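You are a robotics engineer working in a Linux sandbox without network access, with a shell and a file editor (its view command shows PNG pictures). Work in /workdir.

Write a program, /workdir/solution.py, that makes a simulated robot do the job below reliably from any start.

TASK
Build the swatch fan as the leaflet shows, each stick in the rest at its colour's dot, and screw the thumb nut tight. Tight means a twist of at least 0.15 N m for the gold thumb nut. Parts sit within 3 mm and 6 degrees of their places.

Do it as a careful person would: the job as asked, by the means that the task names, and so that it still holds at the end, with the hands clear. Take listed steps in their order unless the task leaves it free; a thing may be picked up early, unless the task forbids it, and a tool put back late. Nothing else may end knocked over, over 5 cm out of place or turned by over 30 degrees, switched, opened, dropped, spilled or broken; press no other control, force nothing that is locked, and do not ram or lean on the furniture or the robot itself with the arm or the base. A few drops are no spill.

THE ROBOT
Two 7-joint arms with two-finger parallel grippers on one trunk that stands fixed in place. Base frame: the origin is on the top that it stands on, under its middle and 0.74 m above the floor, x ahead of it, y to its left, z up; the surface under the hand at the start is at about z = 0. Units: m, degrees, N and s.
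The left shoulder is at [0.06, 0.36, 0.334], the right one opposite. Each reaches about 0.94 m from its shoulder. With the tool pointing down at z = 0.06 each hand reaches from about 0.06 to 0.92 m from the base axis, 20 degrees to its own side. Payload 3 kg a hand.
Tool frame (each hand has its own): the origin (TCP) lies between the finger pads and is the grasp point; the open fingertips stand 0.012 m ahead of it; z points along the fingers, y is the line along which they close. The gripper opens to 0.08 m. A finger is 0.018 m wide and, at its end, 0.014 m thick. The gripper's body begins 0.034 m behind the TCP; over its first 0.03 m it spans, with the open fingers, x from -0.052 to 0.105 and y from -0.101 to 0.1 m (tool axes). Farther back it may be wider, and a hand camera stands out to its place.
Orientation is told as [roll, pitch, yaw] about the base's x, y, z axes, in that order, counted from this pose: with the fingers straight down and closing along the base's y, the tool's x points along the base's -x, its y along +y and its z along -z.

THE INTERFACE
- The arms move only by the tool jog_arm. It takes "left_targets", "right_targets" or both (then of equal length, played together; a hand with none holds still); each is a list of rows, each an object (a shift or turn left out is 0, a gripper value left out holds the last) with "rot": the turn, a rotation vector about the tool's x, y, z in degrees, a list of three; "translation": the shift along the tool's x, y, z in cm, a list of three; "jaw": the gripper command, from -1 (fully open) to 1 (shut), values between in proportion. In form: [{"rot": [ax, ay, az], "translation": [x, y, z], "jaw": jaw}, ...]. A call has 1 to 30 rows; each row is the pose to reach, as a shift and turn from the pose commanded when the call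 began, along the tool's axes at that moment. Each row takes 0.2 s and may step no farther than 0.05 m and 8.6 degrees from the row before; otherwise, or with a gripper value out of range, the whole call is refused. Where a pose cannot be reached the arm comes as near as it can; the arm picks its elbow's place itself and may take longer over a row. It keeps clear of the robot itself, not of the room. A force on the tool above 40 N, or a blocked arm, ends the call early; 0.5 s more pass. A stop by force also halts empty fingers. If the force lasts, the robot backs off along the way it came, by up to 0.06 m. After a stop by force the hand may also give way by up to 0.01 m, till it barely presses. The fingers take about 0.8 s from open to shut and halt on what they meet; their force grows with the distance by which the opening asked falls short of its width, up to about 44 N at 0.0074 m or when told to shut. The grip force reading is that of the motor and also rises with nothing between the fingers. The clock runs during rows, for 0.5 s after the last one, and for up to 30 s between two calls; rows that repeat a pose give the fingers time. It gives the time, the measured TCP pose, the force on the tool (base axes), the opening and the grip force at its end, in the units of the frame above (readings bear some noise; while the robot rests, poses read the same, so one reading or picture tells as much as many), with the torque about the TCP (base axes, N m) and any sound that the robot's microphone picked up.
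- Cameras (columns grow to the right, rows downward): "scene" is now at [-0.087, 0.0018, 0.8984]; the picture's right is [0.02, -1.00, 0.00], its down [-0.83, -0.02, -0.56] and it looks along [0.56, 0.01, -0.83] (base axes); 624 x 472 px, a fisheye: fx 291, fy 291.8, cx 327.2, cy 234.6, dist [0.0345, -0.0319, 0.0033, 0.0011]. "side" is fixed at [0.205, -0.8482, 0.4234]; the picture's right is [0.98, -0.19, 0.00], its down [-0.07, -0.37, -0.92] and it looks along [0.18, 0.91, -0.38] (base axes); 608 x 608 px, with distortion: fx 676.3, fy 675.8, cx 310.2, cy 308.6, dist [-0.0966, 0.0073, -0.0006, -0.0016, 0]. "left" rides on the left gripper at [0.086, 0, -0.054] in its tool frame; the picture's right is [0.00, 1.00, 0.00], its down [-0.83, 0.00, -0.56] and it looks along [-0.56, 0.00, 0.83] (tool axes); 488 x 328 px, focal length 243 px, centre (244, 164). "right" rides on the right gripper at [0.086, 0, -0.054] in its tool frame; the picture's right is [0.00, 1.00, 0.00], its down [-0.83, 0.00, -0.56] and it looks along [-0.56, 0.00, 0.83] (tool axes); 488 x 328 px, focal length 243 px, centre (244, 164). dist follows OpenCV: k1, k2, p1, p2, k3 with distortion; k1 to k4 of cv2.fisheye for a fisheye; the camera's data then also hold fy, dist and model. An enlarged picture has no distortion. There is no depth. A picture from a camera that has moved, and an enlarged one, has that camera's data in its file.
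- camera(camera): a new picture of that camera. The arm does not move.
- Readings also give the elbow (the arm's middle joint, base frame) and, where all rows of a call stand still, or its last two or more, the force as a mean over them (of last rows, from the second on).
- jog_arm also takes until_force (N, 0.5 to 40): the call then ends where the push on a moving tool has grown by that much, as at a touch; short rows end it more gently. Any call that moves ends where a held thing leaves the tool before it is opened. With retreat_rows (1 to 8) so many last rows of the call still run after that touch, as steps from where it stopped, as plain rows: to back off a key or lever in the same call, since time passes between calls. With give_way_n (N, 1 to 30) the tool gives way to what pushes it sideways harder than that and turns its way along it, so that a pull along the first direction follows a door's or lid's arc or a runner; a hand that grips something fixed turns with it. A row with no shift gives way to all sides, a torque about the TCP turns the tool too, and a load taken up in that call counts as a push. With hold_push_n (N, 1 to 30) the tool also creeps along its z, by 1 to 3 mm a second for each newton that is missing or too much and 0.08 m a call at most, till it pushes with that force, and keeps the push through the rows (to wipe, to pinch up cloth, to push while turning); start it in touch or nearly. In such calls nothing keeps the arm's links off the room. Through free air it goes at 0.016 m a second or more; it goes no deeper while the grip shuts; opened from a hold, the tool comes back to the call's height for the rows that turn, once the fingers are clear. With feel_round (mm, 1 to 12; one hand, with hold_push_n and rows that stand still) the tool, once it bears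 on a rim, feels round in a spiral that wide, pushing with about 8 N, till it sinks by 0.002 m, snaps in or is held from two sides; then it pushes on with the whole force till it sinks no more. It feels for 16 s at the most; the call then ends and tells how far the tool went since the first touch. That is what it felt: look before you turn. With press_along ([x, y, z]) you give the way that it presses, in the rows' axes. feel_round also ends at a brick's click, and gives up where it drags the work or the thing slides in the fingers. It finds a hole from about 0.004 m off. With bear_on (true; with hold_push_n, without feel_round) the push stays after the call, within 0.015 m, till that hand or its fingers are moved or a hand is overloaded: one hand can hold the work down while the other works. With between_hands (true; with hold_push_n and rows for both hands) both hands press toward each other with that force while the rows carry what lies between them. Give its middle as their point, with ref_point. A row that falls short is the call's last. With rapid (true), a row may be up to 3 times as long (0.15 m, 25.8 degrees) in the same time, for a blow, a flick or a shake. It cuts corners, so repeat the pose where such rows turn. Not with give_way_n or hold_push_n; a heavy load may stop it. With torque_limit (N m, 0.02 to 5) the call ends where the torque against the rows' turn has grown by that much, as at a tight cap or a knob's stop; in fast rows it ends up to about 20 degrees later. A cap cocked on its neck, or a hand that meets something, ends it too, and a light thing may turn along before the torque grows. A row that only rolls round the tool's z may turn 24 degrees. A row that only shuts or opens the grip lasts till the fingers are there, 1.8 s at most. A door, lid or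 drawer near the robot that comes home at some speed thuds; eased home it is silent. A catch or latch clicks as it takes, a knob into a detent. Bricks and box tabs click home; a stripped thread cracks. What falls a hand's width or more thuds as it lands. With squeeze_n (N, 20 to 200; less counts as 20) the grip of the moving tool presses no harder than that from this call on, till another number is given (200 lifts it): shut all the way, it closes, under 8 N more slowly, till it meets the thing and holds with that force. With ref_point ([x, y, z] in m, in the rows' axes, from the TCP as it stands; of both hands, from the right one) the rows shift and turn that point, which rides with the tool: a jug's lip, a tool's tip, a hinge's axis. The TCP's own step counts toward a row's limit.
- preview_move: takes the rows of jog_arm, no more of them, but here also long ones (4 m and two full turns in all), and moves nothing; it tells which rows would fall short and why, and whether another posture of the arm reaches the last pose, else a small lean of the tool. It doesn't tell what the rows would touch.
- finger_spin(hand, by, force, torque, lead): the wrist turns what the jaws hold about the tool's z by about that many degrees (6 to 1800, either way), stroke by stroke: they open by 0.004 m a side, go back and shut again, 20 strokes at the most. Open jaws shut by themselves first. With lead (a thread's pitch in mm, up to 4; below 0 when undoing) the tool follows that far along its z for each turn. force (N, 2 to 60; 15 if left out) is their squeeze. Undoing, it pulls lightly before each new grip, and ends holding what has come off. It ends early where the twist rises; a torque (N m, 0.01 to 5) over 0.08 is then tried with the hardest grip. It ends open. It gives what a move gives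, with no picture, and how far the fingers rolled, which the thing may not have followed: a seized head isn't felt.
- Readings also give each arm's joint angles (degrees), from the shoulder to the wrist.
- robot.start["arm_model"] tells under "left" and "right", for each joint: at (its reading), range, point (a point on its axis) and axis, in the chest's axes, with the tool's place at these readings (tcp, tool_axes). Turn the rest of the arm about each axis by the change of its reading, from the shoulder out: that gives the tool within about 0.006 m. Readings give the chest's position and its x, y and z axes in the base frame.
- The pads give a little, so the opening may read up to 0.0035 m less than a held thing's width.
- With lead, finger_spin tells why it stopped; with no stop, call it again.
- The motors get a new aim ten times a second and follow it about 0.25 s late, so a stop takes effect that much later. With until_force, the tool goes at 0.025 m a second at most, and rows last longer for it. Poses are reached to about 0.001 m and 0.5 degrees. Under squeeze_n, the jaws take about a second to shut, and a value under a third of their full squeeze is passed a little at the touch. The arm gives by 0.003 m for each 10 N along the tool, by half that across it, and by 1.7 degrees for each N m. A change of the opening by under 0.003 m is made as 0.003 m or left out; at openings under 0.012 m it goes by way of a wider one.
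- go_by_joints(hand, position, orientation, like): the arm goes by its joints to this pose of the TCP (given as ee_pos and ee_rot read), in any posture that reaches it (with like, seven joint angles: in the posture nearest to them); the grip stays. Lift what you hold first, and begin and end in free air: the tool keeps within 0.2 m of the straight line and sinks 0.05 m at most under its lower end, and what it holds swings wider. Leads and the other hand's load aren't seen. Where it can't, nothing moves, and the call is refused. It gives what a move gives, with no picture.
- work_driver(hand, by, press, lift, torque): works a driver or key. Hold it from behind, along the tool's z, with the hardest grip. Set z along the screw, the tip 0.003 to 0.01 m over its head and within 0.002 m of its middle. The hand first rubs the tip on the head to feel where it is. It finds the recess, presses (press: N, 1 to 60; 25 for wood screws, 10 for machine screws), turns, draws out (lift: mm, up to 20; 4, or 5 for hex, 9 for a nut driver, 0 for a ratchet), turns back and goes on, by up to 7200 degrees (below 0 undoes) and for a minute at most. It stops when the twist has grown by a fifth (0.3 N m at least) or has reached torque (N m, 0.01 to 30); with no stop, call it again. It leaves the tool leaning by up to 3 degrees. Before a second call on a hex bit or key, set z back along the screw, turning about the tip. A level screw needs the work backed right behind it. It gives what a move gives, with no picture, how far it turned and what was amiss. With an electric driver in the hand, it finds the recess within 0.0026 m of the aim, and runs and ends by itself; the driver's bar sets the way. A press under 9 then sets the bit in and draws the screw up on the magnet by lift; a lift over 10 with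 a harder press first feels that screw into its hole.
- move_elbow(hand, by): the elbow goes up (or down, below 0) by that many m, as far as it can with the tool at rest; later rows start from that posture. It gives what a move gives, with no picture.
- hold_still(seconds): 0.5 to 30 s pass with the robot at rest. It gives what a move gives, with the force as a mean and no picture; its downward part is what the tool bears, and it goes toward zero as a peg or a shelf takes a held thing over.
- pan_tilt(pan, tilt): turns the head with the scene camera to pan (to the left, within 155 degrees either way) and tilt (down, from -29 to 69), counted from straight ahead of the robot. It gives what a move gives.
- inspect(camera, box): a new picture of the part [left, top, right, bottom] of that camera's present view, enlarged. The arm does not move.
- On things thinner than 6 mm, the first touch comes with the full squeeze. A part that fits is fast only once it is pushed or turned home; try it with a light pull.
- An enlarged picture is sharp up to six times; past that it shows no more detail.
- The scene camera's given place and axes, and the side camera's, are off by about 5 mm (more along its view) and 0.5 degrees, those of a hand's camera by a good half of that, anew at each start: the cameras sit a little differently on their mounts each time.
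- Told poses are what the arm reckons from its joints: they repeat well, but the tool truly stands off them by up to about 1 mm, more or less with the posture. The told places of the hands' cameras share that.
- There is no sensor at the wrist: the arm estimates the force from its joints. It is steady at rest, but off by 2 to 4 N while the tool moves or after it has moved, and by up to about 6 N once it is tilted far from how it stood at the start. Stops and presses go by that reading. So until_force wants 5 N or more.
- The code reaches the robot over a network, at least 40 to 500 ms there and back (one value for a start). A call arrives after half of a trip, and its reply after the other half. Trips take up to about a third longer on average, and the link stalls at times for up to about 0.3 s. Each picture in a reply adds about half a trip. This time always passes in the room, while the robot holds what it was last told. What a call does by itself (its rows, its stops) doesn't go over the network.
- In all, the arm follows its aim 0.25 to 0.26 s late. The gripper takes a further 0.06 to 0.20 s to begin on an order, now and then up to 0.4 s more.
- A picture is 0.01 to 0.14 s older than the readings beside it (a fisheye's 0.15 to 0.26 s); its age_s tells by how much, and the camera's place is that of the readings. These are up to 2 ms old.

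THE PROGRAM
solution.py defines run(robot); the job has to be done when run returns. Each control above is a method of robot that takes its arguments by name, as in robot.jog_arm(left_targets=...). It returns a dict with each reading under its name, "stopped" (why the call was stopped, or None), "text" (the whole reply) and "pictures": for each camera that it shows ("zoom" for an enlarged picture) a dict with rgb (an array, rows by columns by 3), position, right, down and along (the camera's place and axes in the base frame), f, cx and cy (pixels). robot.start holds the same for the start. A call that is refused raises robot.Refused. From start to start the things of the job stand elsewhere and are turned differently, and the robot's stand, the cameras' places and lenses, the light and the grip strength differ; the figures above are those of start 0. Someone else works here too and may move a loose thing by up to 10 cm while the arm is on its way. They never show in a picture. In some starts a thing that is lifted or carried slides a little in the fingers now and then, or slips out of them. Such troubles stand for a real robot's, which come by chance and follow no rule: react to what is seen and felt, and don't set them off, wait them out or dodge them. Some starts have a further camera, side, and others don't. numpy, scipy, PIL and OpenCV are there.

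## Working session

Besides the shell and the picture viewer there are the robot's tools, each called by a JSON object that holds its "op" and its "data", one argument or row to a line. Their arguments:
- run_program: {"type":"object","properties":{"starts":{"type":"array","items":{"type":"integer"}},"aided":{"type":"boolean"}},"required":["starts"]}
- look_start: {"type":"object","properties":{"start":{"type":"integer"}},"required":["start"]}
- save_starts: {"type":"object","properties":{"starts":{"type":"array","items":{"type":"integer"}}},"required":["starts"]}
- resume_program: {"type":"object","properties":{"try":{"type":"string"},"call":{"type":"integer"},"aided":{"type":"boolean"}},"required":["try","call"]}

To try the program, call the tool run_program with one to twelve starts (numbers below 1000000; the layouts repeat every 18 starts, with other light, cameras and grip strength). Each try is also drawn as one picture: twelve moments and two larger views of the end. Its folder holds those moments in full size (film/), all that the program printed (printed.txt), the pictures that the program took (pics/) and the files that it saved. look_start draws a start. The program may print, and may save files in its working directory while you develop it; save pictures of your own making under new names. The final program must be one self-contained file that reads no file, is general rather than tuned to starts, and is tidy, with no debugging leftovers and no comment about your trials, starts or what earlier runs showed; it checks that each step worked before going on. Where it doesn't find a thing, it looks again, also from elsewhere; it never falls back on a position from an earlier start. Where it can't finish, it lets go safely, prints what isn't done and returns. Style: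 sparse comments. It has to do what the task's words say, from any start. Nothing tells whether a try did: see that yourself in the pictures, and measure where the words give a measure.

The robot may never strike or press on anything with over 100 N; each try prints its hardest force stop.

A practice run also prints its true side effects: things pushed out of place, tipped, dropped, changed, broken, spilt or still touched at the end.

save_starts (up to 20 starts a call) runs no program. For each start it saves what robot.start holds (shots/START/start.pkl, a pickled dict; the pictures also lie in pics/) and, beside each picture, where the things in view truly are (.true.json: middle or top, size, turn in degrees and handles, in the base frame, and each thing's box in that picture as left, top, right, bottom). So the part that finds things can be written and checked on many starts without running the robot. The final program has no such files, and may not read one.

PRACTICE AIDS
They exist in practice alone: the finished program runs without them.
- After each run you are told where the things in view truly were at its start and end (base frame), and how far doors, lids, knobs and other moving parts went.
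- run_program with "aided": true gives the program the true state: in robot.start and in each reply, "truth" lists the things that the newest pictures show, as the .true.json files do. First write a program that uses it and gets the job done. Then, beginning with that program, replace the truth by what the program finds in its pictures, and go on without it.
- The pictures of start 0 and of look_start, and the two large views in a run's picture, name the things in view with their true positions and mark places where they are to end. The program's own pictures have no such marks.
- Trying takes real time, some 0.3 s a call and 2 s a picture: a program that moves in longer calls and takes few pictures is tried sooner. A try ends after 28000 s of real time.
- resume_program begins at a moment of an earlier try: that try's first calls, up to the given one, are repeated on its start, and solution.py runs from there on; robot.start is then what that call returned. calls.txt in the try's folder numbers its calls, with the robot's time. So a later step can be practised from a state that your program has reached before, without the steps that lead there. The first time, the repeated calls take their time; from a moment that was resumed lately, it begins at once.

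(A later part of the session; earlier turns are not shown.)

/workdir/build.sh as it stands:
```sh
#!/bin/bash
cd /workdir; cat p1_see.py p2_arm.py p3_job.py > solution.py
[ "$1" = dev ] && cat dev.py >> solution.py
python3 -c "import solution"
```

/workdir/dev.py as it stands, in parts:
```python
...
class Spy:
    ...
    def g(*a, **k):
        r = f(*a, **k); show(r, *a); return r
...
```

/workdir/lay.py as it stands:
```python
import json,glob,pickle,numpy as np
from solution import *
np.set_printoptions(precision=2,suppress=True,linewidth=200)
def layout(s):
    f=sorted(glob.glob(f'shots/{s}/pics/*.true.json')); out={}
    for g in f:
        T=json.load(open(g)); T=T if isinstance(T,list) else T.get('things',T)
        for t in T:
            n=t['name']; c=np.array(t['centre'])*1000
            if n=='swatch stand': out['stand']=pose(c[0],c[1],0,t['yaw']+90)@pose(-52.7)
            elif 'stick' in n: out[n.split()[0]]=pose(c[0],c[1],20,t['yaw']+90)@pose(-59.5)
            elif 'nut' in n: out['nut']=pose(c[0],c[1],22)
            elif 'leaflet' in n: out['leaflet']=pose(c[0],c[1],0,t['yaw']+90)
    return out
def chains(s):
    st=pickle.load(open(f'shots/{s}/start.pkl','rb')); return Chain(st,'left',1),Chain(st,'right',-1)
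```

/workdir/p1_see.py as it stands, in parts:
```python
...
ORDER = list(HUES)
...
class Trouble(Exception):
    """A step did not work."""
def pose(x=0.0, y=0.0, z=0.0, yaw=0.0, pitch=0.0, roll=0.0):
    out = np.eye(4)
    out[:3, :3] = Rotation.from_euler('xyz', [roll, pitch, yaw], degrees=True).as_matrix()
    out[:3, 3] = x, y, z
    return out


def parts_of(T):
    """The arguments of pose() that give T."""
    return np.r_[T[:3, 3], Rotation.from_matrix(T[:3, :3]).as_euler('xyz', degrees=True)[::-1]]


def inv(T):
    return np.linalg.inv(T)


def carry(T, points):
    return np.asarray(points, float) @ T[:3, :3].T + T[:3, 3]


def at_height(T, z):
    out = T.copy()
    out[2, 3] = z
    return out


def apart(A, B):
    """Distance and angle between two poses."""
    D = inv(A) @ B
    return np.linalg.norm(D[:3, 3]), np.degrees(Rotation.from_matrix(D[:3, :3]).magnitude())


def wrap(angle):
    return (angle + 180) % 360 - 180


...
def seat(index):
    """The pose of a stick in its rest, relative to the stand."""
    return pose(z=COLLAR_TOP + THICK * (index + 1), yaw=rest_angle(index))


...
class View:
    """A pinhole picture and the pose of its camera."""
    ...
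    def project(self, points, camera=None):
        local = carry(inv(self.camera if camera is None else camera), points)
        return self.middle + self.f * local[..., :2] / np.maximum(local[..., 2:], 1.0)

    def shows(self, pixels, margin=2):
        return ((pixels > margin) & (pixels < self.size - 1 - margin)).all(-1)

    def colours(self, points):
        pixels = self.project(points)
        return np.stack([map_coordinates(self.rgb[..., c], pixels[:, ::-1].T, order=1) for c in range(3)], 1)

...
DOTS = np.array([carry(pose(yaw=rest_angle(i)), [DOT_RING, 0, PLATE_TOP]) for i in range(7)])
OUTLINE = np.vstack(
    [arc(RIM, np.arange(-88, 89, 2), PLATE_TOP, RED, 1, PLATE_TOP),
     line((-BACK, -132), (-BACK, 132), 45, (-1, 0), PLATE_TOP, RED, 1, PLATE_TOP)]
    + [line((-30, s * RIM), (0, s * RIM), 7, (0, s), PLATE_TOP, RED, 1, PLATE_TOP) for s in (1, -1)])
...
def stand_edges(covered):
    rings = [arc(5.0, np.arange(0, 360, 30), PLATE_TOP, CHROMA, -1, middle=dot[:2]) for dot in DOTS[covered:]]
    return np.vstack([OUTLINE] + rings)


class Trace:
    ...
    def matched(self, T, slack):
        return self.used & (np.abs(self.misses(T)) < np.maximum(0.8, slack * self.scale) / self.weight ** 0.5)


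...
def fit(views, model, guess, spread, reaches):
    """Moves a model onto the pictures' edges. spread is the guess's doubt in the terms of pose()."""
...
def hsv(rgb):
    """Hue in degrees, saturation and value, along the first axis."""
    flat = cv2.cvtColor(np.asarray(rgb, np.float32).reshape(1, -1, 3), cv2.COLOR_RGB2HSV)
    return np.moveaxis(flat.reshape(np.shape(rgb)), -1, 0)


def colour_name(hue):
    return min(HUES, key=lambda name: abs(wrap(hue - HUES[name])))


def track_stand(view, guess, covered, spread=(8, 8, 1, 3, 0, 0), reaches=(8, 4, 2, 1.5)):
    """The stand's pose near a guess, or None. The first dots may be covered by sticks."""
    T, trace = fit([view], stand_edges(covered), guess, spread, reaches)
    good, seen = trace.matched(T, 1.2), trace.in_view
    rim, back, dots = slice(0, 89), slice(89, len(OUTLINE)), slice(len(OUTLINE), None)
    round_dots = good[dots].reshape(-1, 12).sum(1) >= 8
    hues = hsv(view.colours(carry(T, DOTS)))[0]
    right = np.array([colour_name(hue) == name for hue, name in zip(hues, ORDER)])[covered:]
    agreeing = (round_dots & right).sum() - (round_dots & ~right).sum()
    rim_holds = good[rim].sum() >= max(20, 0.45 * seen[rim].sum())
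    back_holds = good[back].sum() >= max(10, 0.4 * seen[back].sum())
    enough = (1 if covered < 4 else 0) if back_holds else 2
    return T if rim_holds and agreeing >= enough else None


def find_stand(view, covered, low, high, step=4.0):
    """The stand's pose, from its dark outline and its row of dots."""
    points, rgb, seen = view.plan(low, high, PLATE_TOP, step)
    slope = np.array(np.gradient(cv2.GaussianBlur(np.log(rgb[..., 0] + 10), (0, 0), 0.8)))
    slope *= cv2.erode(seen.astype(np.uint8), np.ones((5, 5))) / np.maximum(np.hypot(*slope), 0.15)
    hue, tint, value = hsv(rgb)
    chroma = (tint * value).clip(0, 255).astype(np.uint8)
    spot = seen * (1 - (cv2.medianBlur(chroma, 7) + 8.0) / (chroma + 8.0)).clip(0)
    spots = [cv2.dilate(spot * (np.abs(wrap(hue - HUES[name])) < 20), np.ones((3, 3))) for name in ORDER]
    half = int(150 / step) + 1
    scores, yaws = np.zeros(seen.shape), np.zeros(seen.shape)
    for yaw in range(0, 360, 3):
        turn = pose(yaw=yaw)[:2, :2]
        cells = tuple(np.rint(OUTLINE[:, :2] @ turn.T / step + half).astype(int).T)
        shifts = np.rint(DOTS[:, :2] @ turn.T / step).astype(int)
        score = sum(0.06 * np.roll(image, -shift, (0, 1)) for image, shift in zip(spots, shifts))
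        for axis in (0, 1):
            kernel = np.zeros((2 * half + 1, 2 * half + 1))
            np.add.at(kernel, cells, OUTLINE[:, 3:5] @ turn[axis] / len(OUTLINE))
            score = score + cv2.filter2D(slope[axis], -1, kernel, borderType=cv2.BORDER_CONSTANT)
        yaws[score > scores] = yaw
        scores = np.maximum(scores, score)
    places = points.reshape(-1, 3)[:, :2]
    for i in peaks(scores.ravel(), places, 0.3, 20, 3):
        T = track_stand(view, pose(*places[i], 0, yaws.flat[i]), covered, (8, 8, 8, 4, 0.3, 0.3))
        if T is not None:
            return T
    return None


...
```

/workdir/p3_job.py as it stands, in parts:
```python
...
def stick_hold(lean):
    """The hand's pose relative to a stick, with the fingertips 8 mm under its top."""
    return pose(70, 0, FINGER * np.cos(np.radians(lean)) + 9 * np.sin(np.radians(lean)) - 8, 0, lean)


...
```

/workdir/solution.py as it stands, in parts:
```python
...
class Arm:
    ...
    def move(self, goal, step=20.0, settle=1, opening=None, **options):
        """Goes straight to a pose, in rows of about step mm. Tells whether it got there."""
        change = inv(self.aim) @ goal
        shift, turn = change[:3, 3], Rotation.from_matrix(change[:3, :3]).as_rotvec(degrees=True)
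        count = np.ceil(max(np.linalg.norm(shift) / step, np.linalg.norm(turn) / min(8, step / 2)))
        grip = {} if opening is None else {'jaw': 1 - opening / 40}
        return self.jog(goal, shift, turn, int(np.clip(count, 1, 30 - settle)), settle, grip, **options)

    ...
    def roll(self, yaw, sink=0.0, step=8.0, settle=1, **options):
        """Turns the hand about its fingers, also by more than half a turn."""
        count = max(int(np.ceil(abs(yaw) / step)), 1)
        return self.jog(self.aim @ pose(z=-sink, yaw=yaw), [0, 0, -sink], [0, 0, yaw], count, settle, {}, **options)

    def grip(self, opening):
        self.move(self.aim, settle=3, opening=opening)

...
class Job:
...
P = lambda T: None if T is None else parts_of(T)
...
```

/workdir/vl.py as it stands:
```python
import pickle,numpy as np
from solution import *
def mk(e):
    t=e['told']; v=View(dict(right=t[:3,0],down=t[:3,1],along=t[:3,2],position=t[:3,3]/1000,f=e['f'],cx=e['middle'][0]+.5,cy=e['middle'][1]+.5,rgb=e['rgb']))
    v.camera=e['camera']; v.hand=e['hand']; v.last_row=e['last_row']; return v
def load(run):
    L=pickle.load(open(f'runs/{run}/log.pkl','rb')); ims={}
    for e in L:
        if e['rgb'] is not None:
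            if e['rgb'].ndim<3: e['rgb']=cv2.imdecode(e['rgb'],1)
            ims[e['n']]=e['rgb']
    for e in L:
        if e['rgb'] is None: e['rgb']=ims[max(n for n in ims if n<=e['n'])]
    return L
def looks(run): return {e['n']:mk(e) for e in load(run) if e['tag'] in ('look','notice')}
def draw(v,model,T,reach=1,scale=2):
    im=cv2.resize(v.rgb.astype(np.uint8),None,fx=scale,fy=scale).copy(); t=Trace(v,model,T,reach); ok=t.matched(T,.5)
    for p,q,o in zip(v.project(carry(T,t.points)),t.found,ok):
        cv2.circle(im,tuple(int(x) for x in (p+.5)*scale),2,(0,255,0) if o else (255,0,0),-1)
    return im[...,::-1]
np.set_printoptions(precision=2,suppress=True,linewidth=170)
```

```bash
cd /workdir && python3 - <<'E'
from vl import *
V=looks('018_start0'); S=pose(245.58,-37.8,0,-1.96)
ims=[]
for n in (234,236,274,312):
    v=V[n]; k=6 if n<300 else 7
    T,tr=fit([v],stand_edges(k),S,(8,8,5,3,0,0),(8,4,2,1.5)); g=tr.matched(T,1.2); s=tr.in_view
    print(n,parts_of(T)[:4],'rim',g[:89].sum(),s[:89].sum(),'back',g[89:len(OUTLINE)].sum(),s[89:len(OUTLINE)].sum(),'dots',g[len(OUTLINE):].sum())
    ims.append(draw(v,stand_edges(k),T,1.5,1.5))
cv2.imwrite('a.png',np.vstack([np.hstack(ims[:2]),np.hstack(ims[2:])]))
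E
```

```text
234 [245.58 -37.8   -0.16  -1.96] rim 37 53 back 31 31 dots 1
236 [245.74 -37.92  -0.52  -1.94] rim 20 46 back 31 31 dots 0
274 [244.67 -36.94  -0.2   -2.07] rim 21 46 back 31 31 dots 0
312 [246.   -37.91  -0.    -1.93] rim 72 89 back 59 59 dots 0
```

View /workdir/a.png

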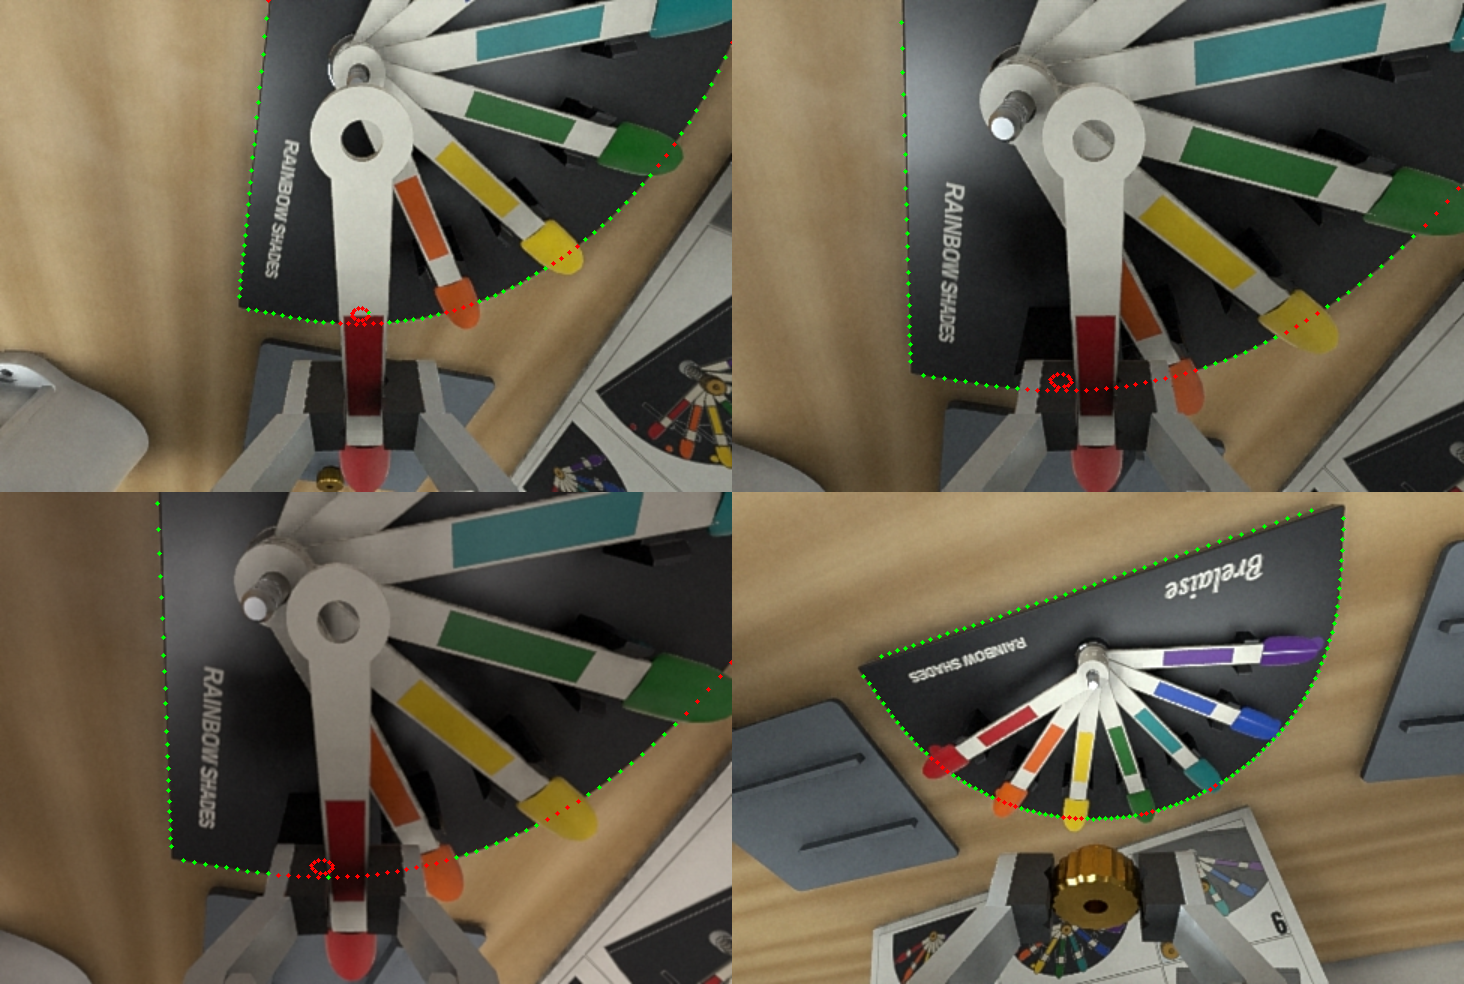

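```bash
cd /workdir && ./build.sh dev && cat >> solution.py <<'E'
def _run(robot):
    j=Job(robot); arm=j.arms[1]
    print(arm.joints, P(arm.pose))
    arm.aim=arm.pose
    r=robot.preview_move(right_targets=[dict(translation=[0,-1.6,0])]); print(r['text'][:600])
    ok=arm.move(arm.aim@pose(0,-16),2,2); print(ok,arm.joints,P(arm.pose)); print(SPY.last['text'][:300])
    ok=arm.move(arm.aim@pose(0,0,-4),2,2); print(ok,arm.joints,P(arm.pose))
    ok=arm.move(arm.aim@pose(0,0,50),10,2); print(ok,arm.joints,P(arm.pose))
    for k in range(4):
        ok=arm.move(arm.aim@pose(0,0,0,20),10,2); print(ok,arm.joints,P(arm.pose))
    for k in range(3):
        ok=arm.move(arm.aim@pose(0,0,10),10,2); print(ok,arm.joints,P(arm.pose))
E
```

```text
(no output)
```

{"op": "resume_program", "data": {
  "try": "018_start14",
  "call": 266
}}

```text
start 14: the program ran to its end; ended at 430 s after 13 calls; force stops 0; side effects: fan red is still touched; picture: runs/019_start14/film.png
truly, at the start (base frame, m): swatch stand middle [0.274, -0.047, 0.028], turned -98.0 degrees; purple display stick middle [0.249, 0.21, 0.019], turned -98.0 degrees; blue display stick middle [0.241, -0.292, 0.019], turned -86.0 degrees; teal display stick middle [0.245, -0.334, 0.019], turned -86.0 degrees; green display stick middle [0.261, 0.293, 0.019], turned -98.0 degrees; yellow display stick middle [0.243, 0.168, 0.019], turned -98.0 degrees; orange display stick middle [0.238, -0.25, 0.019], turned -86.0 degrees; red display stick middle [0.255, 0.251, 0.019], turned -98.0 degrees; gold thumb nut middle [0.244, -0.376, 0.015], turned 94.0 degrees; swatch fan leaflet middle [0.54, -0.098, 0.133], turned -80.0 degrees; parts board middle [0.253, 0.231, 0.009], turned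 -98.0 degrees; parts board middle [0.244, -0.313, 0.009], turned -86.0 degrees
truly, at the end (base frame, m): swatch stand middle [0.274, -0.047, 0.028], turned -98.0 degrees; purple display stick middle [0.245, 0.015, 0.026], turned -23.0 degrees; blue display stick middle [0.265, -0.001, 0.029], turned -48.0 degrees; teal display stick middle [0.278, -0.023, 0.032], turned -73.0 degrees; green display stick middle [0.28, -0.047, 0.035], turned -98.0 degrees; yellow display stick middle [0.272, -0.071, 0.038], turned -123.0 degrees; orange display stick middle [0.253, -0.09, 0.041], turned -147.0 degrees; red display stick middle [0.237, -0.097, 0.098], turned -162.0 degrees; gold thumb nut middle [0.244, -0.376, 0.015], turned 94.0 degrees; parts board middle [0.244, -0.313, 0.009], turned -86.0 degrees; swatch fan leaflet middle [0.54, -0.098, 0.133], turned -80.0 degrees; parts board middle [0.253, 0.231, 0.009], turned -98.0 degrees; purple towel middle [0.318, 0.464, 0.023], its own corners [[0.24, 0.528, 0.003], [0.312, 0.411, 0.002], [0.429, 0.407, 0.003], [0.284, 0.546, 0.011]], 25% lying open
[ 164.2   -6.9 -121.1  168.3  -36.7   10.2 -198.2] [ 247.  -107.9   69.   -82.6   -0.2    0.1]
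right hand would fall short: row 1 (row 1: the arm would meet the robot's body; short by 0.015 m and 0.0 degrees; another posture of the arm reaches the last pose)
False [ 162.7   -6.2 -118.8  169.1  -35.2    9.8 -198.7] [ 242.1 -109.1   69.4  -82.6   -0.2    0.1]
t: 417.6
left_ee_pos: [0.57, 0.3599, 0.3298]
left_ee_rot: [0.0, 0.1, -0.2]
left_force: [-2.5, -2.1, 0.7]
left_ft_torque: [0.21, -0.15, -0.01]
left_opening: 0.015
left_grasp_force: 0.2
left_joint angles: [1.1, -6.1, -1.0, 126.0, -0.1, 60.2, -0.1]
left_elbow: [0.108, 0.3611, 0.6571]
right_ee_pos: [0.2
False [ 162.7   -6.2 -118.8  169.1  -35.2    9.8 -198.7] [ 242.1 -109.1   69.4  -82.6   -0.2    0.1]
False [ 152.3   -3.6 -105.   170.5  -23.3    9.4 -207. ] [ 241.3 -109.3   74.1  -82.6   -0.2    0.1]
False [ 147.5   -6.7 -103.8  169.3  -35.2   11.4 -209.1] [ 241.5 -109.2   74.3  -72.5   -0.1   -0.3]
False [ 147.6   -6.7 -103.8  169.4  -35.2   11.4 -209.1] [ 241.5 -109.2   74.3  -72.5   -0.1   -0.2]
False [ 147.6   -6.7 -103.8  169.4  -35.2   11.4 -209.1] [ 241.5 -109.2   74.3  -72.5   -0.1   -0.2]
False [ 147.6   -6.7 -103.8  169.4  -35.2   11.4 -209.1] [ 241.5 -109.2   74.3  -72.5   -0.1   -0.2]
True [ 127.5   -8.8  -84.4  169.5  -38.    14.5 -207.8] [ 241.  -109.2   84.2  -71.9   -0.2   -0.1]
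True [ 119.9  -13.4  -78.4  169.   -44.4   19.1 -203.4] [ 240.9 -108.3   93.7  -72.    -0.2   -0.1]
True [ 116.1  -19.1  -76.1  168.6  -50.2   24.6 -199.7] [ 241.  -108.9  104.   -71.9   -0.2   -0.1]
END t 429.4 calls 13
```

```bash
cd /workdir && sed -n '452,476p' runs/018_start6/calls.txt | tr '\n' ';'; ./build.sh dev && cat >> solution.py <<'E'
def _run(robot):
    j=Job(robot); arm=j.arms[0]
    print(arm.joints, P(arm.pose), arm.opening)
    def yaw():
        T={t['name']:t for t in robot.camera(camera='left').get('truth',[])}
        return [T[n]['yaw'] for n in ('gold thumb nut','swatch stand') if n in T]
    first=arm.aim
    for k in range(36):
        turn=[22,29,36,43,20,27,34,41][k%8]
        i0=arm.twist; arm.grip(0); i1=arm.twist
        arm.roll(-turn,step=8 if k<24 else 4,settle=0); a=arm.twist
        arm.grip(34); b=arm.twist
        print(k,turn,'idle',i0,i1,'loaded',a,'open',b,'diff',round(a-b,2),yaw())
        arm.roll(turn,step=20)
E
```

```text
452 705.8 s jog_arm;453 707.8 s jog_arm;454 707.9 s inspect;455 709.0 s jog_arm;456 710.6 s jog_arm;457 714.6 s jog_arm;458 716.2 s jog_arm;459 718.3 s jog_arm;460 718.4 s inspect;461 719.5 s jog_arm;462 721.3 s jog_arm;463 725.7 s jog_arm;464 727.4 s jog_arm;465 729.4 s jog_arm;466 729.5 s inspect;467 730.6 s jog_arm;468 732.2 s jog_arm;469 733.1 s jog_arm;470 734.1 s jog_arm;471 735.2 s jog_arm;472 736.2 s jog_arm;473 737.2 s jog_arm;474 738.2 s jog_arm;475 739.2 s jog_arm;476 740.2 s jog_arm;
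```

{"op": "resume_program", "data": {
  "try": "018_start6",
  "call": 455,
  "aided": true
}}

```text
start 6: the program ran to its end; ended at 935 s after 182 calls; force stops 0; side effects: none; picture: runs/020_start6/film.png
truly, at the start (base frame, m): swatch stand middle [0.186, -0.002, 0.028], turned -94.0 degrees; purple display stick middle [0.249, 0.24, 0.019], turned -95.0 degrees; blue display stick middle [0.275, -0.243, 0.019], turned -94.0 degrees; teal display stick middle [0.272, -0.285, 0.019], turned -94.0 degrees; green display stick middle [0.257, 0.324, 0.019], turned -95.0 degrees; yellow display stick middle [0.245, 0.198, 0.019], turned -95.0 degrees; orange display stick middle [0.278, -0.201, 0.019], turned -94.0 degrees; red display stick middle [0.253, 0.282, 0.019], turned -95.0 degrees; gold thumb nut middle [0.265, -0.326, 0.015], turned 86.0 degrees; swatch fan leaflet middle [0.527, 0.003, 0.133], turned -91.0 degrees; parts board middle [0.274, -0.264, 0.009], turned -94.0 degrees
truly, at the end (base frame, m): swatch stand middle [0.186, 0.0, 0.028], turned -95.0 degrees; purple display stick middle [0.153, 0.061, 0.026], turned -20.0 degrees; blue display stick middle [0.175, 0.047, 0.029], turned -45.0 degrees; teal display stick middle [0.188, 0.026, 0.032], turned -70.0 degrees; green display stick middle [0.192, 0.0, 0.035], turned -95.0 degrees; yellow display stick middle [0.185, -0.024, 0.038], turned -120.0 degrees; orange display stick middle [0.167, -0.043, 0.041], turned -145.0 degrees; red display stick middle [0.143, -0.054, 0.044], turned -171.0 degrees; gold thumb nut middle [0.133, 0.005, 0.052], turned 124.0 degrees; parts board middle [0.252, 0.261, 0.009], turned -95.0 degrees; parts board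 middle [0.274, -0.264, 0.009], turned -94.0 degrees; swatch fan leaflet middle [0.527, 0.003, 0.133], turned -91.0 degrees
1   4.3  60.5  28.4   0.3   0.2] 34.2
0 22 idle 0.17 0.33 loaded 0.06 open 0.08 diff -0.02 [130.0, -95.0]
1 29 idle 0.1 0.14 loaded -0.09 open -0.06 diff -0.03 [101.0, -95.0]
2 36 idle 0.12 0.16 loaded 0.01 open 0.04 diff -0.03 [65.0, -95.0]
3 43 idle 0.08 0.19 loaded 0.01 open 0.03 diff -0.02 [22.0, -95.0]
4 20 idle 0.3 0.31 loaded 0.01 open 0.03 diff -0.02 [2.0, -95.0]
5 27 idle 0.17 0.18 loaded 0.13 open 0.12 diff 0.01 [-25.0, -95.0]
6 34 idle 0.05 0.06 loaded 0.02 open 0.04 diff -0.02 [-59.0, -95.0]
7 41 idle 0.05 0.1 loaded 0.14 open 0.13 diff 0.01 [-100.0, -95.0]
8 22 idle 0.17 0.14 loaded 0.02 open 0.05 diff -0.03 [-123.0, -95.0]
9 29 idle 0.03 0.11 loaded 0.22 open 0.24 diff -0.02 [-152.0, -95.0]
10 36 idle 0.21 0.27 loaded 0.15 open 0.14 diff 0.01 [172.0, -95.0]
11 43 idle 0.0 0.01 loaded 0.24 open 0.18 diff 0.06 [137.0, -95.0]
12 20 idle 0.24 0.26 loaded 0.2 open 0.11 diff 0.09 [132.0, -95.0]
13 27 idle 0.07 0.13 loaded 0.24 open 0.15 diff 0.09 [128.0, -95.0]
14 34 idle 0.11 0.02 loaded 0.04 open 0.03 diff 0.01 [128.0, -95.0]
15 41 idle 0.24 0.2 loaded 0.4 open 0.13 diff 0.27 [128.0, -95.0]
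16 22 idle 0.09 0.03 loaded 0.28 open 0.17 diff 0.11 [127.0, -95.0]
17 29 idle 0.15 0.06 loaded 0.07 open 0.03 diff 0.04 [127.0, -95.0]
18 36 idle 0.04 0.02 loaded 0.29 open 0.18 diff 0.11 [127.0, -95.0]
19 43 idle 0.19 0.16 loaded 0.15 open 0.04 diff 0.11 [127.0, -95.0]
20 20 idle 0.04 0.0 loaded 0.3 open 0.2 diff 0.1 [127.0, -95.0]
21 27 idle 0.12 0.14 loaded 0.21 open 0.15 diff 0.06 [127.0, -95.0]
22 34 idle 0.18 0.29 loaded 0.09 open 0.15 diff -0.06 [127.0, -95.0]
23 41 idle 0.2 0.21 loaded 0.31 open 0.15 diff 0.16 [126.0, -95.0]
24 22 idle -0.07 -0.15 loaded 0.18 open 0.04 diff 0.14 [126.0, -95.0]
25 29 idle 0.06 0.01 loaded 0.04 open -0.02 diff 0.06 [126.0, -95.0]
26 36 idle -0.02 -0.09 loaded 0.14 open 0.05 diff 0.09 [126.0, -95.0]
27 43 idle 0.28 0.3 loaded 0.44 open 0.1 diff 0.34 [125.0, -95.0]
28 20 idle 0.17 0.25 loaded 0.18 open 0.05 diff 0.13 [125.0, -95.0]
29 27 idle 0.01 -0.03 loaded 0.18 open 0.04 diff 0.14 [125.0, -95.0]
30 34 idle 0.19 0.28 loaded 0.11 open 0.1 diff 0.01 [125.0, -95.0]
31 41 idle 0.08 0.09 loaded 0.38 open 0.16 diff 0.22 [125.0, -95.0]
32 22 idle 0.14 0.11 loaded 0.21 open 0.08 diff 0.13 [124.0, -95.0]
33 29 idle -0.05 -0.11 loaded 0.18 open 0.12 diff 0.06 [124.0, -95.0]
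34 36 idle 0.17 0.14 loaded 0.11 open 0.09 diff 0.02 [124.0, -95.0]
35 43 idle 0.12 0.21 loaded 0.35 open 0.15 diff 0.2 [124.0, -95.0]
END t 934.6 calls 182
```

```bash
cd /workdir
python3 - <<'E'
s=open('p1_see.py').read()
a=s.index("def track_stand("); b=s.index("def find_stand(")
s=s[:a]+'''def track_stand(view, guess, covered, spread=(8, 8, 1, 3, 0, 0), reaches=(8, 4, 2, 1.5)):
    """The stand's pose near a guess, or None. Where sticks cover the dots, their labels count instead."""
    T, trace = fit([view], stand_edges(covered), guess, spread, reaches)
    good, seen = trace.matched(T, 1.2), trace.in_view & (trace.found[:, 1] < view.last_row)
    rim, back, dots = slice(0, 89), slice(89, len(OUTLINE)), slice(len(OUTLINE), None)
    marks = carry(T, [carry(seat(i), [60, 0, 0]) if i < covered else DOTS[i] for i in range(7)])
    hues, tints, _ = hsv(view.colours(marks))
    right = np.array([colour_name(hue) == name for hue, name in zip(hues, ORDER)])
    labels = (right & (tints > 0.35) & view.shows(view.project(marks)))[:covered]
    round_dots = good[dots].reshape(-1, 12).sum(1) >= 8
    agreeing = labels.sum() + (round_dots & right[covered:]).sum() - (round_dots & ~right[covered:]).sum()
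    rim_holds = good[rim].sum() >= max(14, 0.45 * seen[rim].sum())
    back_holds = good[back].sum() >= max(10, 0.4 * seen[back].sum())
    return T if rim_holds and agreeing >= (1 if back_holds else 2) else None


'''+s[b:]
open('p1_see.py','w').write(s)
E
cat > p2_arm.py <<'E'


# ---------------------------------------------------------------- arms

# A hand's pose is that of an upright frame at the TCP whose x points away from its camera.
DOWN = np.diag([-1.0, 1.0, -1.0])
FINGER = 12.0
HOVER, HIGH = 115.0, 310.0
BODY = np.array([[-105, 0, 70], [0, 100, 60], [0, -100, 60], [52, 0, 60]])


def crowding(T):
    """Grows where the body of a hand at this pose comes near a shoulder or the head's pole."""
    x, y, _ = carry(T, BODY).T
    excess = np.r_[125 - np.hypot(x - 60, np.abs(y) - 360), 75 - np.hypot(x, y)]
    return np.sum((excess.clip(0) / 2) ** 2)


class Chain:
    """An arm's joints, for choosing its posture."""

    def __init__(self, start, name, side):
        model, chest = start['arm_model'][name], np.array(start['chest position'])
        self.side = side
        self.at, self.axes = np.array(model['at']), np.array(model['axis'])
        self.low, self.high = np.array(model['range']).T
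        self.points = 1000 * (np.array(model['point']) + chest)
        self.tcp, self.tool = 1000 * (np.array(model['tcp']) + chest), np.array(model['tool_axes']).T @ DOWN

    def forward(self, joints):
        """The hand's pose and the place of each joint."""
        axes, shift, places, T = np.eye(3), np.zeros(3), [], np.eye(4)
        for point, axis, angle in zip(self.points, self.axes, np.radians(joints - self.at)):
            places.append(axes @ point + shift)
            axes = axes @ cv2.Rodrigues(axis * angle)[0]
            shift = places[-1] - axes @ point
        T[:3, :3], T[:3, 3] = axes @ self.tool, axes @ self.tcp + shift
        return T, places

    def strain(self, joints, places):
        """Grows with a twisted arm, and near joint limits, the head's pole, the other shoulder and the side."""
        room = np.minimum(joints - self.low, self.high - joints)
        forearm = np.linspace(places[3], places[4], 4)
        pole = np.hypot(forearm[:, 0] + 0.12 * forearm[:, 2], forearm[:, 1])
        shoulder = np.linalg.norm(places[4][:2] - self.points[0, :2] * [1, -1])
        excess = np.r_[([25, 20, 25, 13, 25, 15, 26] - room) / [5, 5, 5, 4, 5, 4, 6], (48 - joints[3]) / 5,
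                       (170 - pole) / 20, (190 - shoulder) / 5, (abs(places[3][1]) - 420) / 20]
        return np.r_[joints[[2, 4]] / [30, 50], excess.clip(0)]

    def solve(self, T, seed):
        """The strain and the joint angles of an easy posture near seed."""
        def misses(joints):
            hand, places = self.forward(joints)
            turn = cv2.Rodrigues(hand[:3, :3] @ T[:3, :3].T)[0].ravel()
            return np.r_[(hand[:3, 3] - T[:3, 3]) / 2, 200 * turn, self.strain(joints, places)]

        best = least_squares(misses, np.clip(seed, self.low + 2, self.high - 2), bounds=(self.low, self.high),
                             max_nfev=60, ftol=1e-4)
        return 2 * best.cost, best.x

    def easiest(self, T):
        x, y = T[:2, 3] - self.points[0, :2]
        bearing = np.degrees(np.arctan2(y, x))
        wrist = wrap(self.side * (parts_of(T)[3] - bearing) + 45) - 45
        return self.solve(T, [-self.side * bearing, 10, 0, 135, 0, 40, wrist])


class Arm:
    def __init__(self, robot, name):
        self.robot, self.name = robot, name
        self.side = 1 if name == 'left' else -1
        self.chain = Chain(robot.start, name, self.side)
        self.read(robot.start)
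        self.aim, self.shut = self.pose, False
        self.lens = View(robot.camera(camera=name)['pictures'][name])
        self.mount = inv(self.pose) @ self.lens.told
        self.correction, self.calibrated = np.eye(4), False
        self.rest = pose(570, 360 * self.side, HIGH + 20)
        self.gate = pose(340, 0, HIGH)

    def read(self, reply):
        self.pose = pose(*1000 * np.array(reply[self.name + '_ee_pos']), *reply[self.name + '_ee_rot'][::-1])
        self.joints = np.array(reply[self.name + '_joint angles'])
        self.opening = 1000 * reply[self.name + '_opening']
        self.twist = reply[self.name + '_ft_torque'][2]
        self.stopped = reply['stopped']

    def effort(self, T):
        """How hard it is to work at a pose and to hover over it."""
        strain, joints = self.chain.easiest(T)
        high = at_height(T, HOVER)
        return max(strain, self.chain.solve(high, joints)[0]) + crowding(T)

    def arrived(self, reply, goal):
        self.read(reply)
        there = not self.stopped and max(apart(self.pose, goal)) < 4
        self.aim = goal if there else self.pose
        return there

    def jog(self, goal, shift, turn, count, settle, grip, **options):
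        rows = [dict(rot=(DOWN @ turn * part).tolist(), translation=(DOWN @ shift * part / 10).tolist(), **grip)
                for part in np.minimum(np.arange(1, count + settle + 1) / count, 1)]
        return self.arrived(self.robot.jog_arm(**{self.name + '_targets': rows}, **options), goal)

    def move(self, goal, step=20.0, settle=1, **options):
        """Goes straight to a pose, in rows of about step mm. Tells whether it got there."""
        change = inv(self.aim) @ goal
        shift, turn = change[:3, 3], Rotation.from_matrix(change[:3, :3]).as_rotvec(degrees=True)
        count = np.ceil(max(np.linalg.norm(shift) / step, np.linalg.norm(turn) / min(8, step / 2)))
        return self.jog(goal, shift, turn, int(np.clip(count, 1, 30 - settle)), settle, {}, **options)

    def go(self, goal, step=20.0, settle=1, **options):
        if not self.move(goal, step, settle, **options):
            raise Trouble(f'the {self.name} hand did not get to its goal')

    def settle_on(self, goal):
        """Comes down on a pose, aiming off by what friction made it miss before."""
        for _ in range(4):
            self.go(at_height(goal, goal[2, 3] + 8), 4)
            self.go(goal, 1.5, 2)
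            miss = self.pose[:2, 3] - goal[:2, 3]
            if np.linalg.norm(miss) < 0.6:
                break
            self.aim = pose(*0.8 * miss) @ self.aim

    def roll(self, yaw, sink=0.0, step=8.0, settle=1, **options):
        """Turns the hand about its fingers, also by more than half a turn."""
        count = max(int(np.ceil(abs(yaw) / step)), 1)
        return self.jog(self.aim @ pose(z=-sink, yaw=yaw), [0, 0, -sink], [0, 0, yaw], count, settle, {}, **options)

    def grip(self, opening, **options):
        self.jog(self.aim, np.zeros(3), np.zeros(3), 1, 3, {'jaw': 1 - opening / 40}, **options)
        self.shut = opening == 0

    def rise(self, z, step=20.0):
        if self.aim[2, 3] < z - 1:
            self.move(at_height(self.aim, z), step)

    def swing(self, T, joints):
        """Goes to a pose by the joints. Tells whether the robot found a way."""
        try:
            reply = self.robot.go_by_joints(hand=self.name, position=(T[:3, 3] / 1000).tolist(),
                                            orientation=parts_of(T)[:2:-1].tolist(), like=joints.tolist())
        except self.robot.Refused:
            return False
        return self.arrived(reply, T)

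    def travel(self, goal, posture=None):
        """Goes through free air to a pose and posture, in stages that don't sink."""
        first, lowest = self.joints, min(self.pose[2, 3], goal[2, 3])
        last = (self.chain.easiest(goal) if posture is None else self.chain.solve(goal, posture))[1]
        count = int(np.max(np.abs(last - first) / [30, 30, 40, 30, 40, 40, 120])) + 1
        for part in np.arange(1, count + 1) / count:
            joints = first + (last - first) * part
            stage = self.chain.forward(joints)[0]
            stage = at_height(stage, max(stage[2, 3], lowest)) if part < 1 else goal
            there = self.swing(stage, joints) or not self.stopped and self.move(stage, 15)
            if self.stopped or part == 1 and not there:
                raise Trouble(f'the {self.name} arm did not get to its goal')

    @property
    def parked(self):
        return apart(self.pose, self.rest)[0] < 20

    def park(self):
        if not self.parked:
            self.rise(HOVER)
            self.travel(self.gate)
            self.travel(self.rest)

    def look(self, at=None, zoom=3.0):
        """A view from the hand's camera, whole or enlarged about a point."""
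        if at is None:
            picture = self.robot.camera(camera=self.name)['pictures'][self.name]
        else:
            half = self.lens.size / zoom / 2
            middle = self.lens.project(at, self.pose @ self.mount @ self.correction).clip(half, self.lens.size - half)
            box = [int(round(edge)) for edge in (*middle - half, *middle + half)]
            picture = self.robot.inspect(camera=self.name, box=box)['pictures']['zoom']
        view = View(picture, self.correction, free_below=0.26)
        view.hand = view.told @ inv(self.mount)
        return view
E
./build.sh; cat > an12.py <<'E'
from lay import *
import time
class A(Arm):
    def __init__(s,C,n): s.chain=C; s.name=n; s.side=C.side
t0=time.time()
for s in range(18):
    Lo=layout(s); arms=[A(C,n) for C,n in zip(chains(s),'LR')]
    holds=list(product(arms,(0,12,22)))
    E=lambda T: np.array([a.effort(T@stick_hold(l))+l/40 for a,l in holds])
    picks={c:E(Lo[c]) for c in ORDER}; out=[]
    nm=lambda k: holds[k][0].name+str(holds[k][1])
    for i,c in enumerate(ORDER):
        place=E(Lo['stand']@seat(i)); d=picks[c]+place; k=d.argmin(); txt=f'{c[:2]}:{nm(k)}={d[k]:.1f}'
        if d[k]>1 and i:
            o=min(ORDER[:i],key=lambda o:min(picks[c]+picks[o])+min(picks[o]+place))
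            a,b=picks[c]+picks[o],picks[o]+place
            txt+=f'(via {o[:2]} {nm(a.argmin())} {a.min():.1f} {nm(b.argmin())} {b.min():.1f})'
        out.append(txt)
    post=Lo['stand'][:2,3]
    print(s,' '.join(out),'| post',post.round(),[round(a.effort(pose(*post,60,-100*a.side)),1) for a in arms],'nut',[[round(a.effort(pose(*Lo['nut'][:3,3],y)),1) for y in (0,180)] for a in arms])
for a in arms:
    for T in (pose(340,0,310),pose(320,50*a.side,310),pose(570,360*a.side,330)): print(a.chain.easiest(T))
print(time.time()-t0)
E
python3 an12.py | sed 's/np.float64//g'
```

```text
0 pu:R0=0.0 bl:L12=1.5(via pu L12 0.7 R0 0.0) te:L0=0.0 gr:R0=0.0 ye:R0=0.0 or:L0=0.0 re:L12=0.6 | post [244. -38.] [(0.0), (0.0)] nut [[(0.0), (0.0)], [(21.5), (616.8)]]
1 pu:R0=0.0 bl:R22=1.8(via pu R22 1.5 R0 0.0) te:R22=2.1(via bl L0 0.0 R22 1.5) gr:R0=0.0 ye:R0=0.0 or:L0=0.0 re:R0=0.0 | post [250.  25.] [(0.0), (0.0)] nut [[(0.0), (0.0)], [(48.9), (68.2)]]
2 pu:R0=0.0 bl:L0=0.0 te:L0=0.0 gr:R0=2.4(via pu R0 0.0 L22 1.5) ye:L12=1.4(via te L12 1.2 L0 0.0) or:L0=0.0 re:R0=0.0 | post [257.  -0.] [(0.0), (0.0)] nut [[(0.0), (0.0)], [(156.6), (155.7)]]
3 pu:R0=0.0 bl:L12=1.6(via pu L22 1.5 R0 0.0) te:L0=0.0 gr:R0=0.0 ye:R0=0.0 or:L0=0.0 re:L22=1.2(via ye R0 0.0 L12 0.7) | post [264. -48.] [(0.0), (0.0)] nut [[(42.3), (0.0)], [(64.8), (1069.4)]]
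4 pu:R0=0.0 bl:L12=1.4(via pu L22 1.9 R0 0.0) te:L0=0.0 gr:R0=0.0 ye:R0=0.0 or:L0=0.0 re:R12=3.2(via ye R0 0.0 L22 1.4) | post [282. -56.] [(0.0), (0.0)] nut [[(0.0), (0.0)], [(193.4), (192.5)]]
5 pu:R0=0.0 bl:R12=0.8 te:L12=1.1(via bl L0 0.0 R12 0.9) gr:L22=1.3(via pu L22 1.1 R0 0.0) ye:R0=0.0 or:L0=0.0 re:L22=1.2(via te L22 1.3 L0 0.0) | post [269. 118.] [(5.6), (0.0)] nut [[(0.0), (0.0)], [(16.4), (16.6)]]
6 pu:R0=0.0 bl:L12=5.0(via pu R22 5.3 R0 0.0) te:L0=0.3 gr:R12=2.0(via pu R22 1.6 R0 0.0) ye:R0=1.0 or:L0=0.0 re:R12=9.9(via or R22 2.6 L0 0.0) | post [133.   2.] [(309.9), (336.6)] nut [[(93.9), (0.0)], [(116.8), (799.2)]]
7 pu:L22=2.1 bl:L0=0.0 te:L0=0.5 gr:L22=5.6(via pu L22 2.4 R0 0.0) ye:R0=0.0 or:R0=0.0 re:R0=3.0(via or L22 2.2 R0 0.0) | post [325. 115.] [(0.3), (0.0)] nut [[(0.0), (0.0)], [(19.5), (15.7)]]
8 pu:R0=0.0 bl:R22=1.3(via pu R22 1.4 R0 0.0) te:L0=0.0 gr:R0=0.0 ye:R0=0.0 or:L0=0.0 re:R12=1.7(via or R12 1.0 L0 0.0) | post [267.  60.] [(0.2), (0.0)] nut [[(20.5), (0.0)], [(43.1), (502.8)]]
9 pu:R0=0.0 bl:L0=2.7(via pu L22 1.6 R0 0.0) te:L0=4.0(via pu L22 1.6 R0 0.0) gr:R0=0.0 ye:R0=0.0 or:L0=0.0 re:R0=0.0 | post [215. -13.] [(0.0), (0.0)] nut [[(81.0), (0.0)], [(103.6), (804.1)]]
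10 pu:R0=1.3 bl:L0=0.0 te:L0=0.1 gr:R12=0.7 ye:R0=0.0 or:L12=1.6(via te L0 0.0 L12 1.6) re:R0=0.0 | post [237. -36.] [(0.0), (0.0)] nut [[(605.1), (0.1)], [(635.2), (1556.6)]]
11 pu:R0=0.0 bl:L12=1.7(via pu L22 1.4 R0 0.0) te:L0=0.0 gr:R0=0.0 ye:R0=0.0 or:L0=0.0 re:L22=1.9(via pu R0 0.0 L22 1.3) | post [241. -50.] [(0.0), (0.4)] nut [[(126.7), (0.0)], [(150.0), (1229.4)]]
12 pu:R0=0.0 bl:L12=2.4(via pu L22 1.4 R0 0.0) te:L0=0.0 gr:R0=0.0 ye:R0=0.0 or:L0=0.0 re:L22=1.1(via ye R0 0.0 L12 1.0) | post [243.  -5.] [(0.0), (0.0)] nut [[(50.9), (0.0)], [(73.3), (674.7)]]
13 pu:R0=0.0 bl:R22=1.2(via pu R22 1.4 R0 0.0) te:L0=0.0 gr:R0=0.0 ye:R0=0.0 or:L0=0.0 re:L22=1.3(via ye R0 0.0 L12 0.8) | post [273. -30.] [(0.0), (0.0)] nut [[(0.0), (0.0)], [(23.9), (59.8)]]
14 pu:R0=0.0 bl:L22=2.9(via pu L22 5.6 R0 0.0) te:L22=1.9(via bl L22 1.5 L22 1.9) gr:R12=1.0 ye:R0=0.5 or:L0=0.0 re:L22=8.1(via ye R0 0.0 L22 2.8) | post [222. -40.] [(0.0), (0.4)] nut [[(493.3), (0.5)], [(520.3), (2043.6)]]
15 pu:R0=0.0 bl:L12=2.2(via pu R22 6.2 R0 0.0) te:L0=0.0 gr:R22=1.6(via pu R22 1.4 R0 0.0) ye:R0=0.0 or:L0=0.0 re:R22=6.9(via or R22 3.3 L0 0.0) | post [218.   5.] [(0.0), (0.0)] nut [[(137.9), (0.0)], [(187.8), (23.5)]]
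16 pu:R0=0.0 bl:L0=0.0 te:L0=0.0 gr:L22=1.3(via pu R0 0.0 L12 0.9) ye:L0=0.5 or:L0=0.0 re:R0=0.0 | post [261. -11.] [(0.0), (0.0)] nut [[(0.0), (0.0)], [(21.7), (616.9)]]
17 pu:R0=0.0 bl:L0=0.0 te:L0=0.0 gr:L22=1.1(via pu R0 0.0 L22 1.1) ye:L22=1.3(via gr R0 0.0 L22 1.2) or:L0=0.0 re:R0=0.0 | post [206.  54.] [(2.3), (0.0)] nut [[(3.7), (0.0)], [(25.4), (469.4)]]
((6.414401699561647e-07), array([ 52.08, -14.14,   0.02, 137.74,   0.  ,  56.41,  52.1 ]))
((2.554658982753733e-05), array([ 50.14, -23.46,  -0.15, 146.46,  -0.07,  57.01,  50.05]))
((2.5986990269362973e-09), array([  0.01,  -6.12,   0.  , 126.07,  -0.  ,  60.06,   0.01]))
((1.4540284205161048e-26), array([ 52.1 , -14.19,  -0.  , 137.77,   0.  ,  56.42,  52.1 ]))
((3.319550179085454e-05), array([ 49.81, -23.51,   0.17, 146.49,   0.08,  57.02,  49.92]))
((2.331039622865763e-10), array([ -0.01,  -6.14,  -0.  , 126.07,  -0.  ,  60.07,  -0.  ]))
64.12506890296936
```

```bash
cd /workdir && cat > an12.py <<'E'
from lay import *
class A(Arm):
    def __init__(s,C,n): s.chain=C; s.name=n; s.side=C.side
for s in range(18):
    Lo=layout(s); arms=[A(C,n) for C,n in zip(chains(s),'LR')]
    holds=list(product(arms,(0,12,22,30)))
    E=lambda T: np.array([a.effort(T@stick_hold(l))+l/40 for a,l in holds])
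    out=[]
    nm=lambda k: holds[k][0].name+str(holds[k][1])
    for i,c in enumerate(ORDER):
        p,q=E(Lo[c]),E(Lo['stand']@seat(i)); d=p+q; k=d.argmin()
        if d[k]>1.9:
            a,l=holds[k]
            print(s,c,nm(k),f'{p[k]:.1f}+{q[k]:.1f}',*[a.chain.easiest(at_height(T@stick_hold(l),115))[1].round() for T in (Lo[c],Lo['stand']@seat(i))],'next',nm(np.argsort(d)[1]),np.sort(d)[1].round(1))
E
python3 an12.py
```

```text
6 blue R30 1.3+0.8 [ 20.  -7.   1. 164.  15.  52.  12.] [ 68.  16.   1. 131.  13.  62.  15.] next L12 5.0
6 green R12 1.2+0.8 [68. 46.  3. 83. 11. 55. 69.] [ 66.   1.   0. 156.  23.  30.  50.] next R22 2.0
6 red L30 4.4+0.8 [ 15. -11.   2. 169.   8.  53.   6.] [ 79.  18.  -0. 127.  -0.  65.  -0.] next R12 9.9
7 green L30 0.8+4.5 [-12.  -3.   0. 158.  -7.  54.  -6.] [ 59.  -7.  -1. 166. -72.  30. -42.] next L22 5.6
7 red R0 3.0+0.0 [70. 65. -0. 47.  0. 68. 69.] [ 67.  24.   0. 120.  -0.  35. -52.] next L12 20.0
9 blue R30 1.3+1.2 [ 20.  -7.   0. 164.  14.  52.  11.] [ 79.  13.   2. 137. -26.  55. -25.] next L0 2.7
9 teal R30 2.3+0.8 [ 12.  -9.   1. 166.  10.  53.   7.] [ 77.  17.  -2. 129. -14.  62. -16.] next L0 4.0
14 blue L22 0.8+2.2 [64. 42.  6. 90. 21. 57. 60.] [ 54.   4.   2. 152.  48.  30.  55.] next L30 3.8
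14 red L30 2.5+0.8 [ 22.  -9.   1. 166.  10.  53.   7.] [ 73.  26.  -1. 114.  -5.  69.  -8.] next L22 8.1
15 blue L12 0.4+1.8 [ 65.  34.   3. 102.  12.  49.  58.] [ 57.  -3.  -0. 162.  34.  21.  72.] next R30 2.5
15 red L30 5.6+0.8 [  7. -12.   4. 170.  11.  52.   7.] [ 70.  21.  -1. 123.  -4.  66.  -5.] next R22 6.9
```

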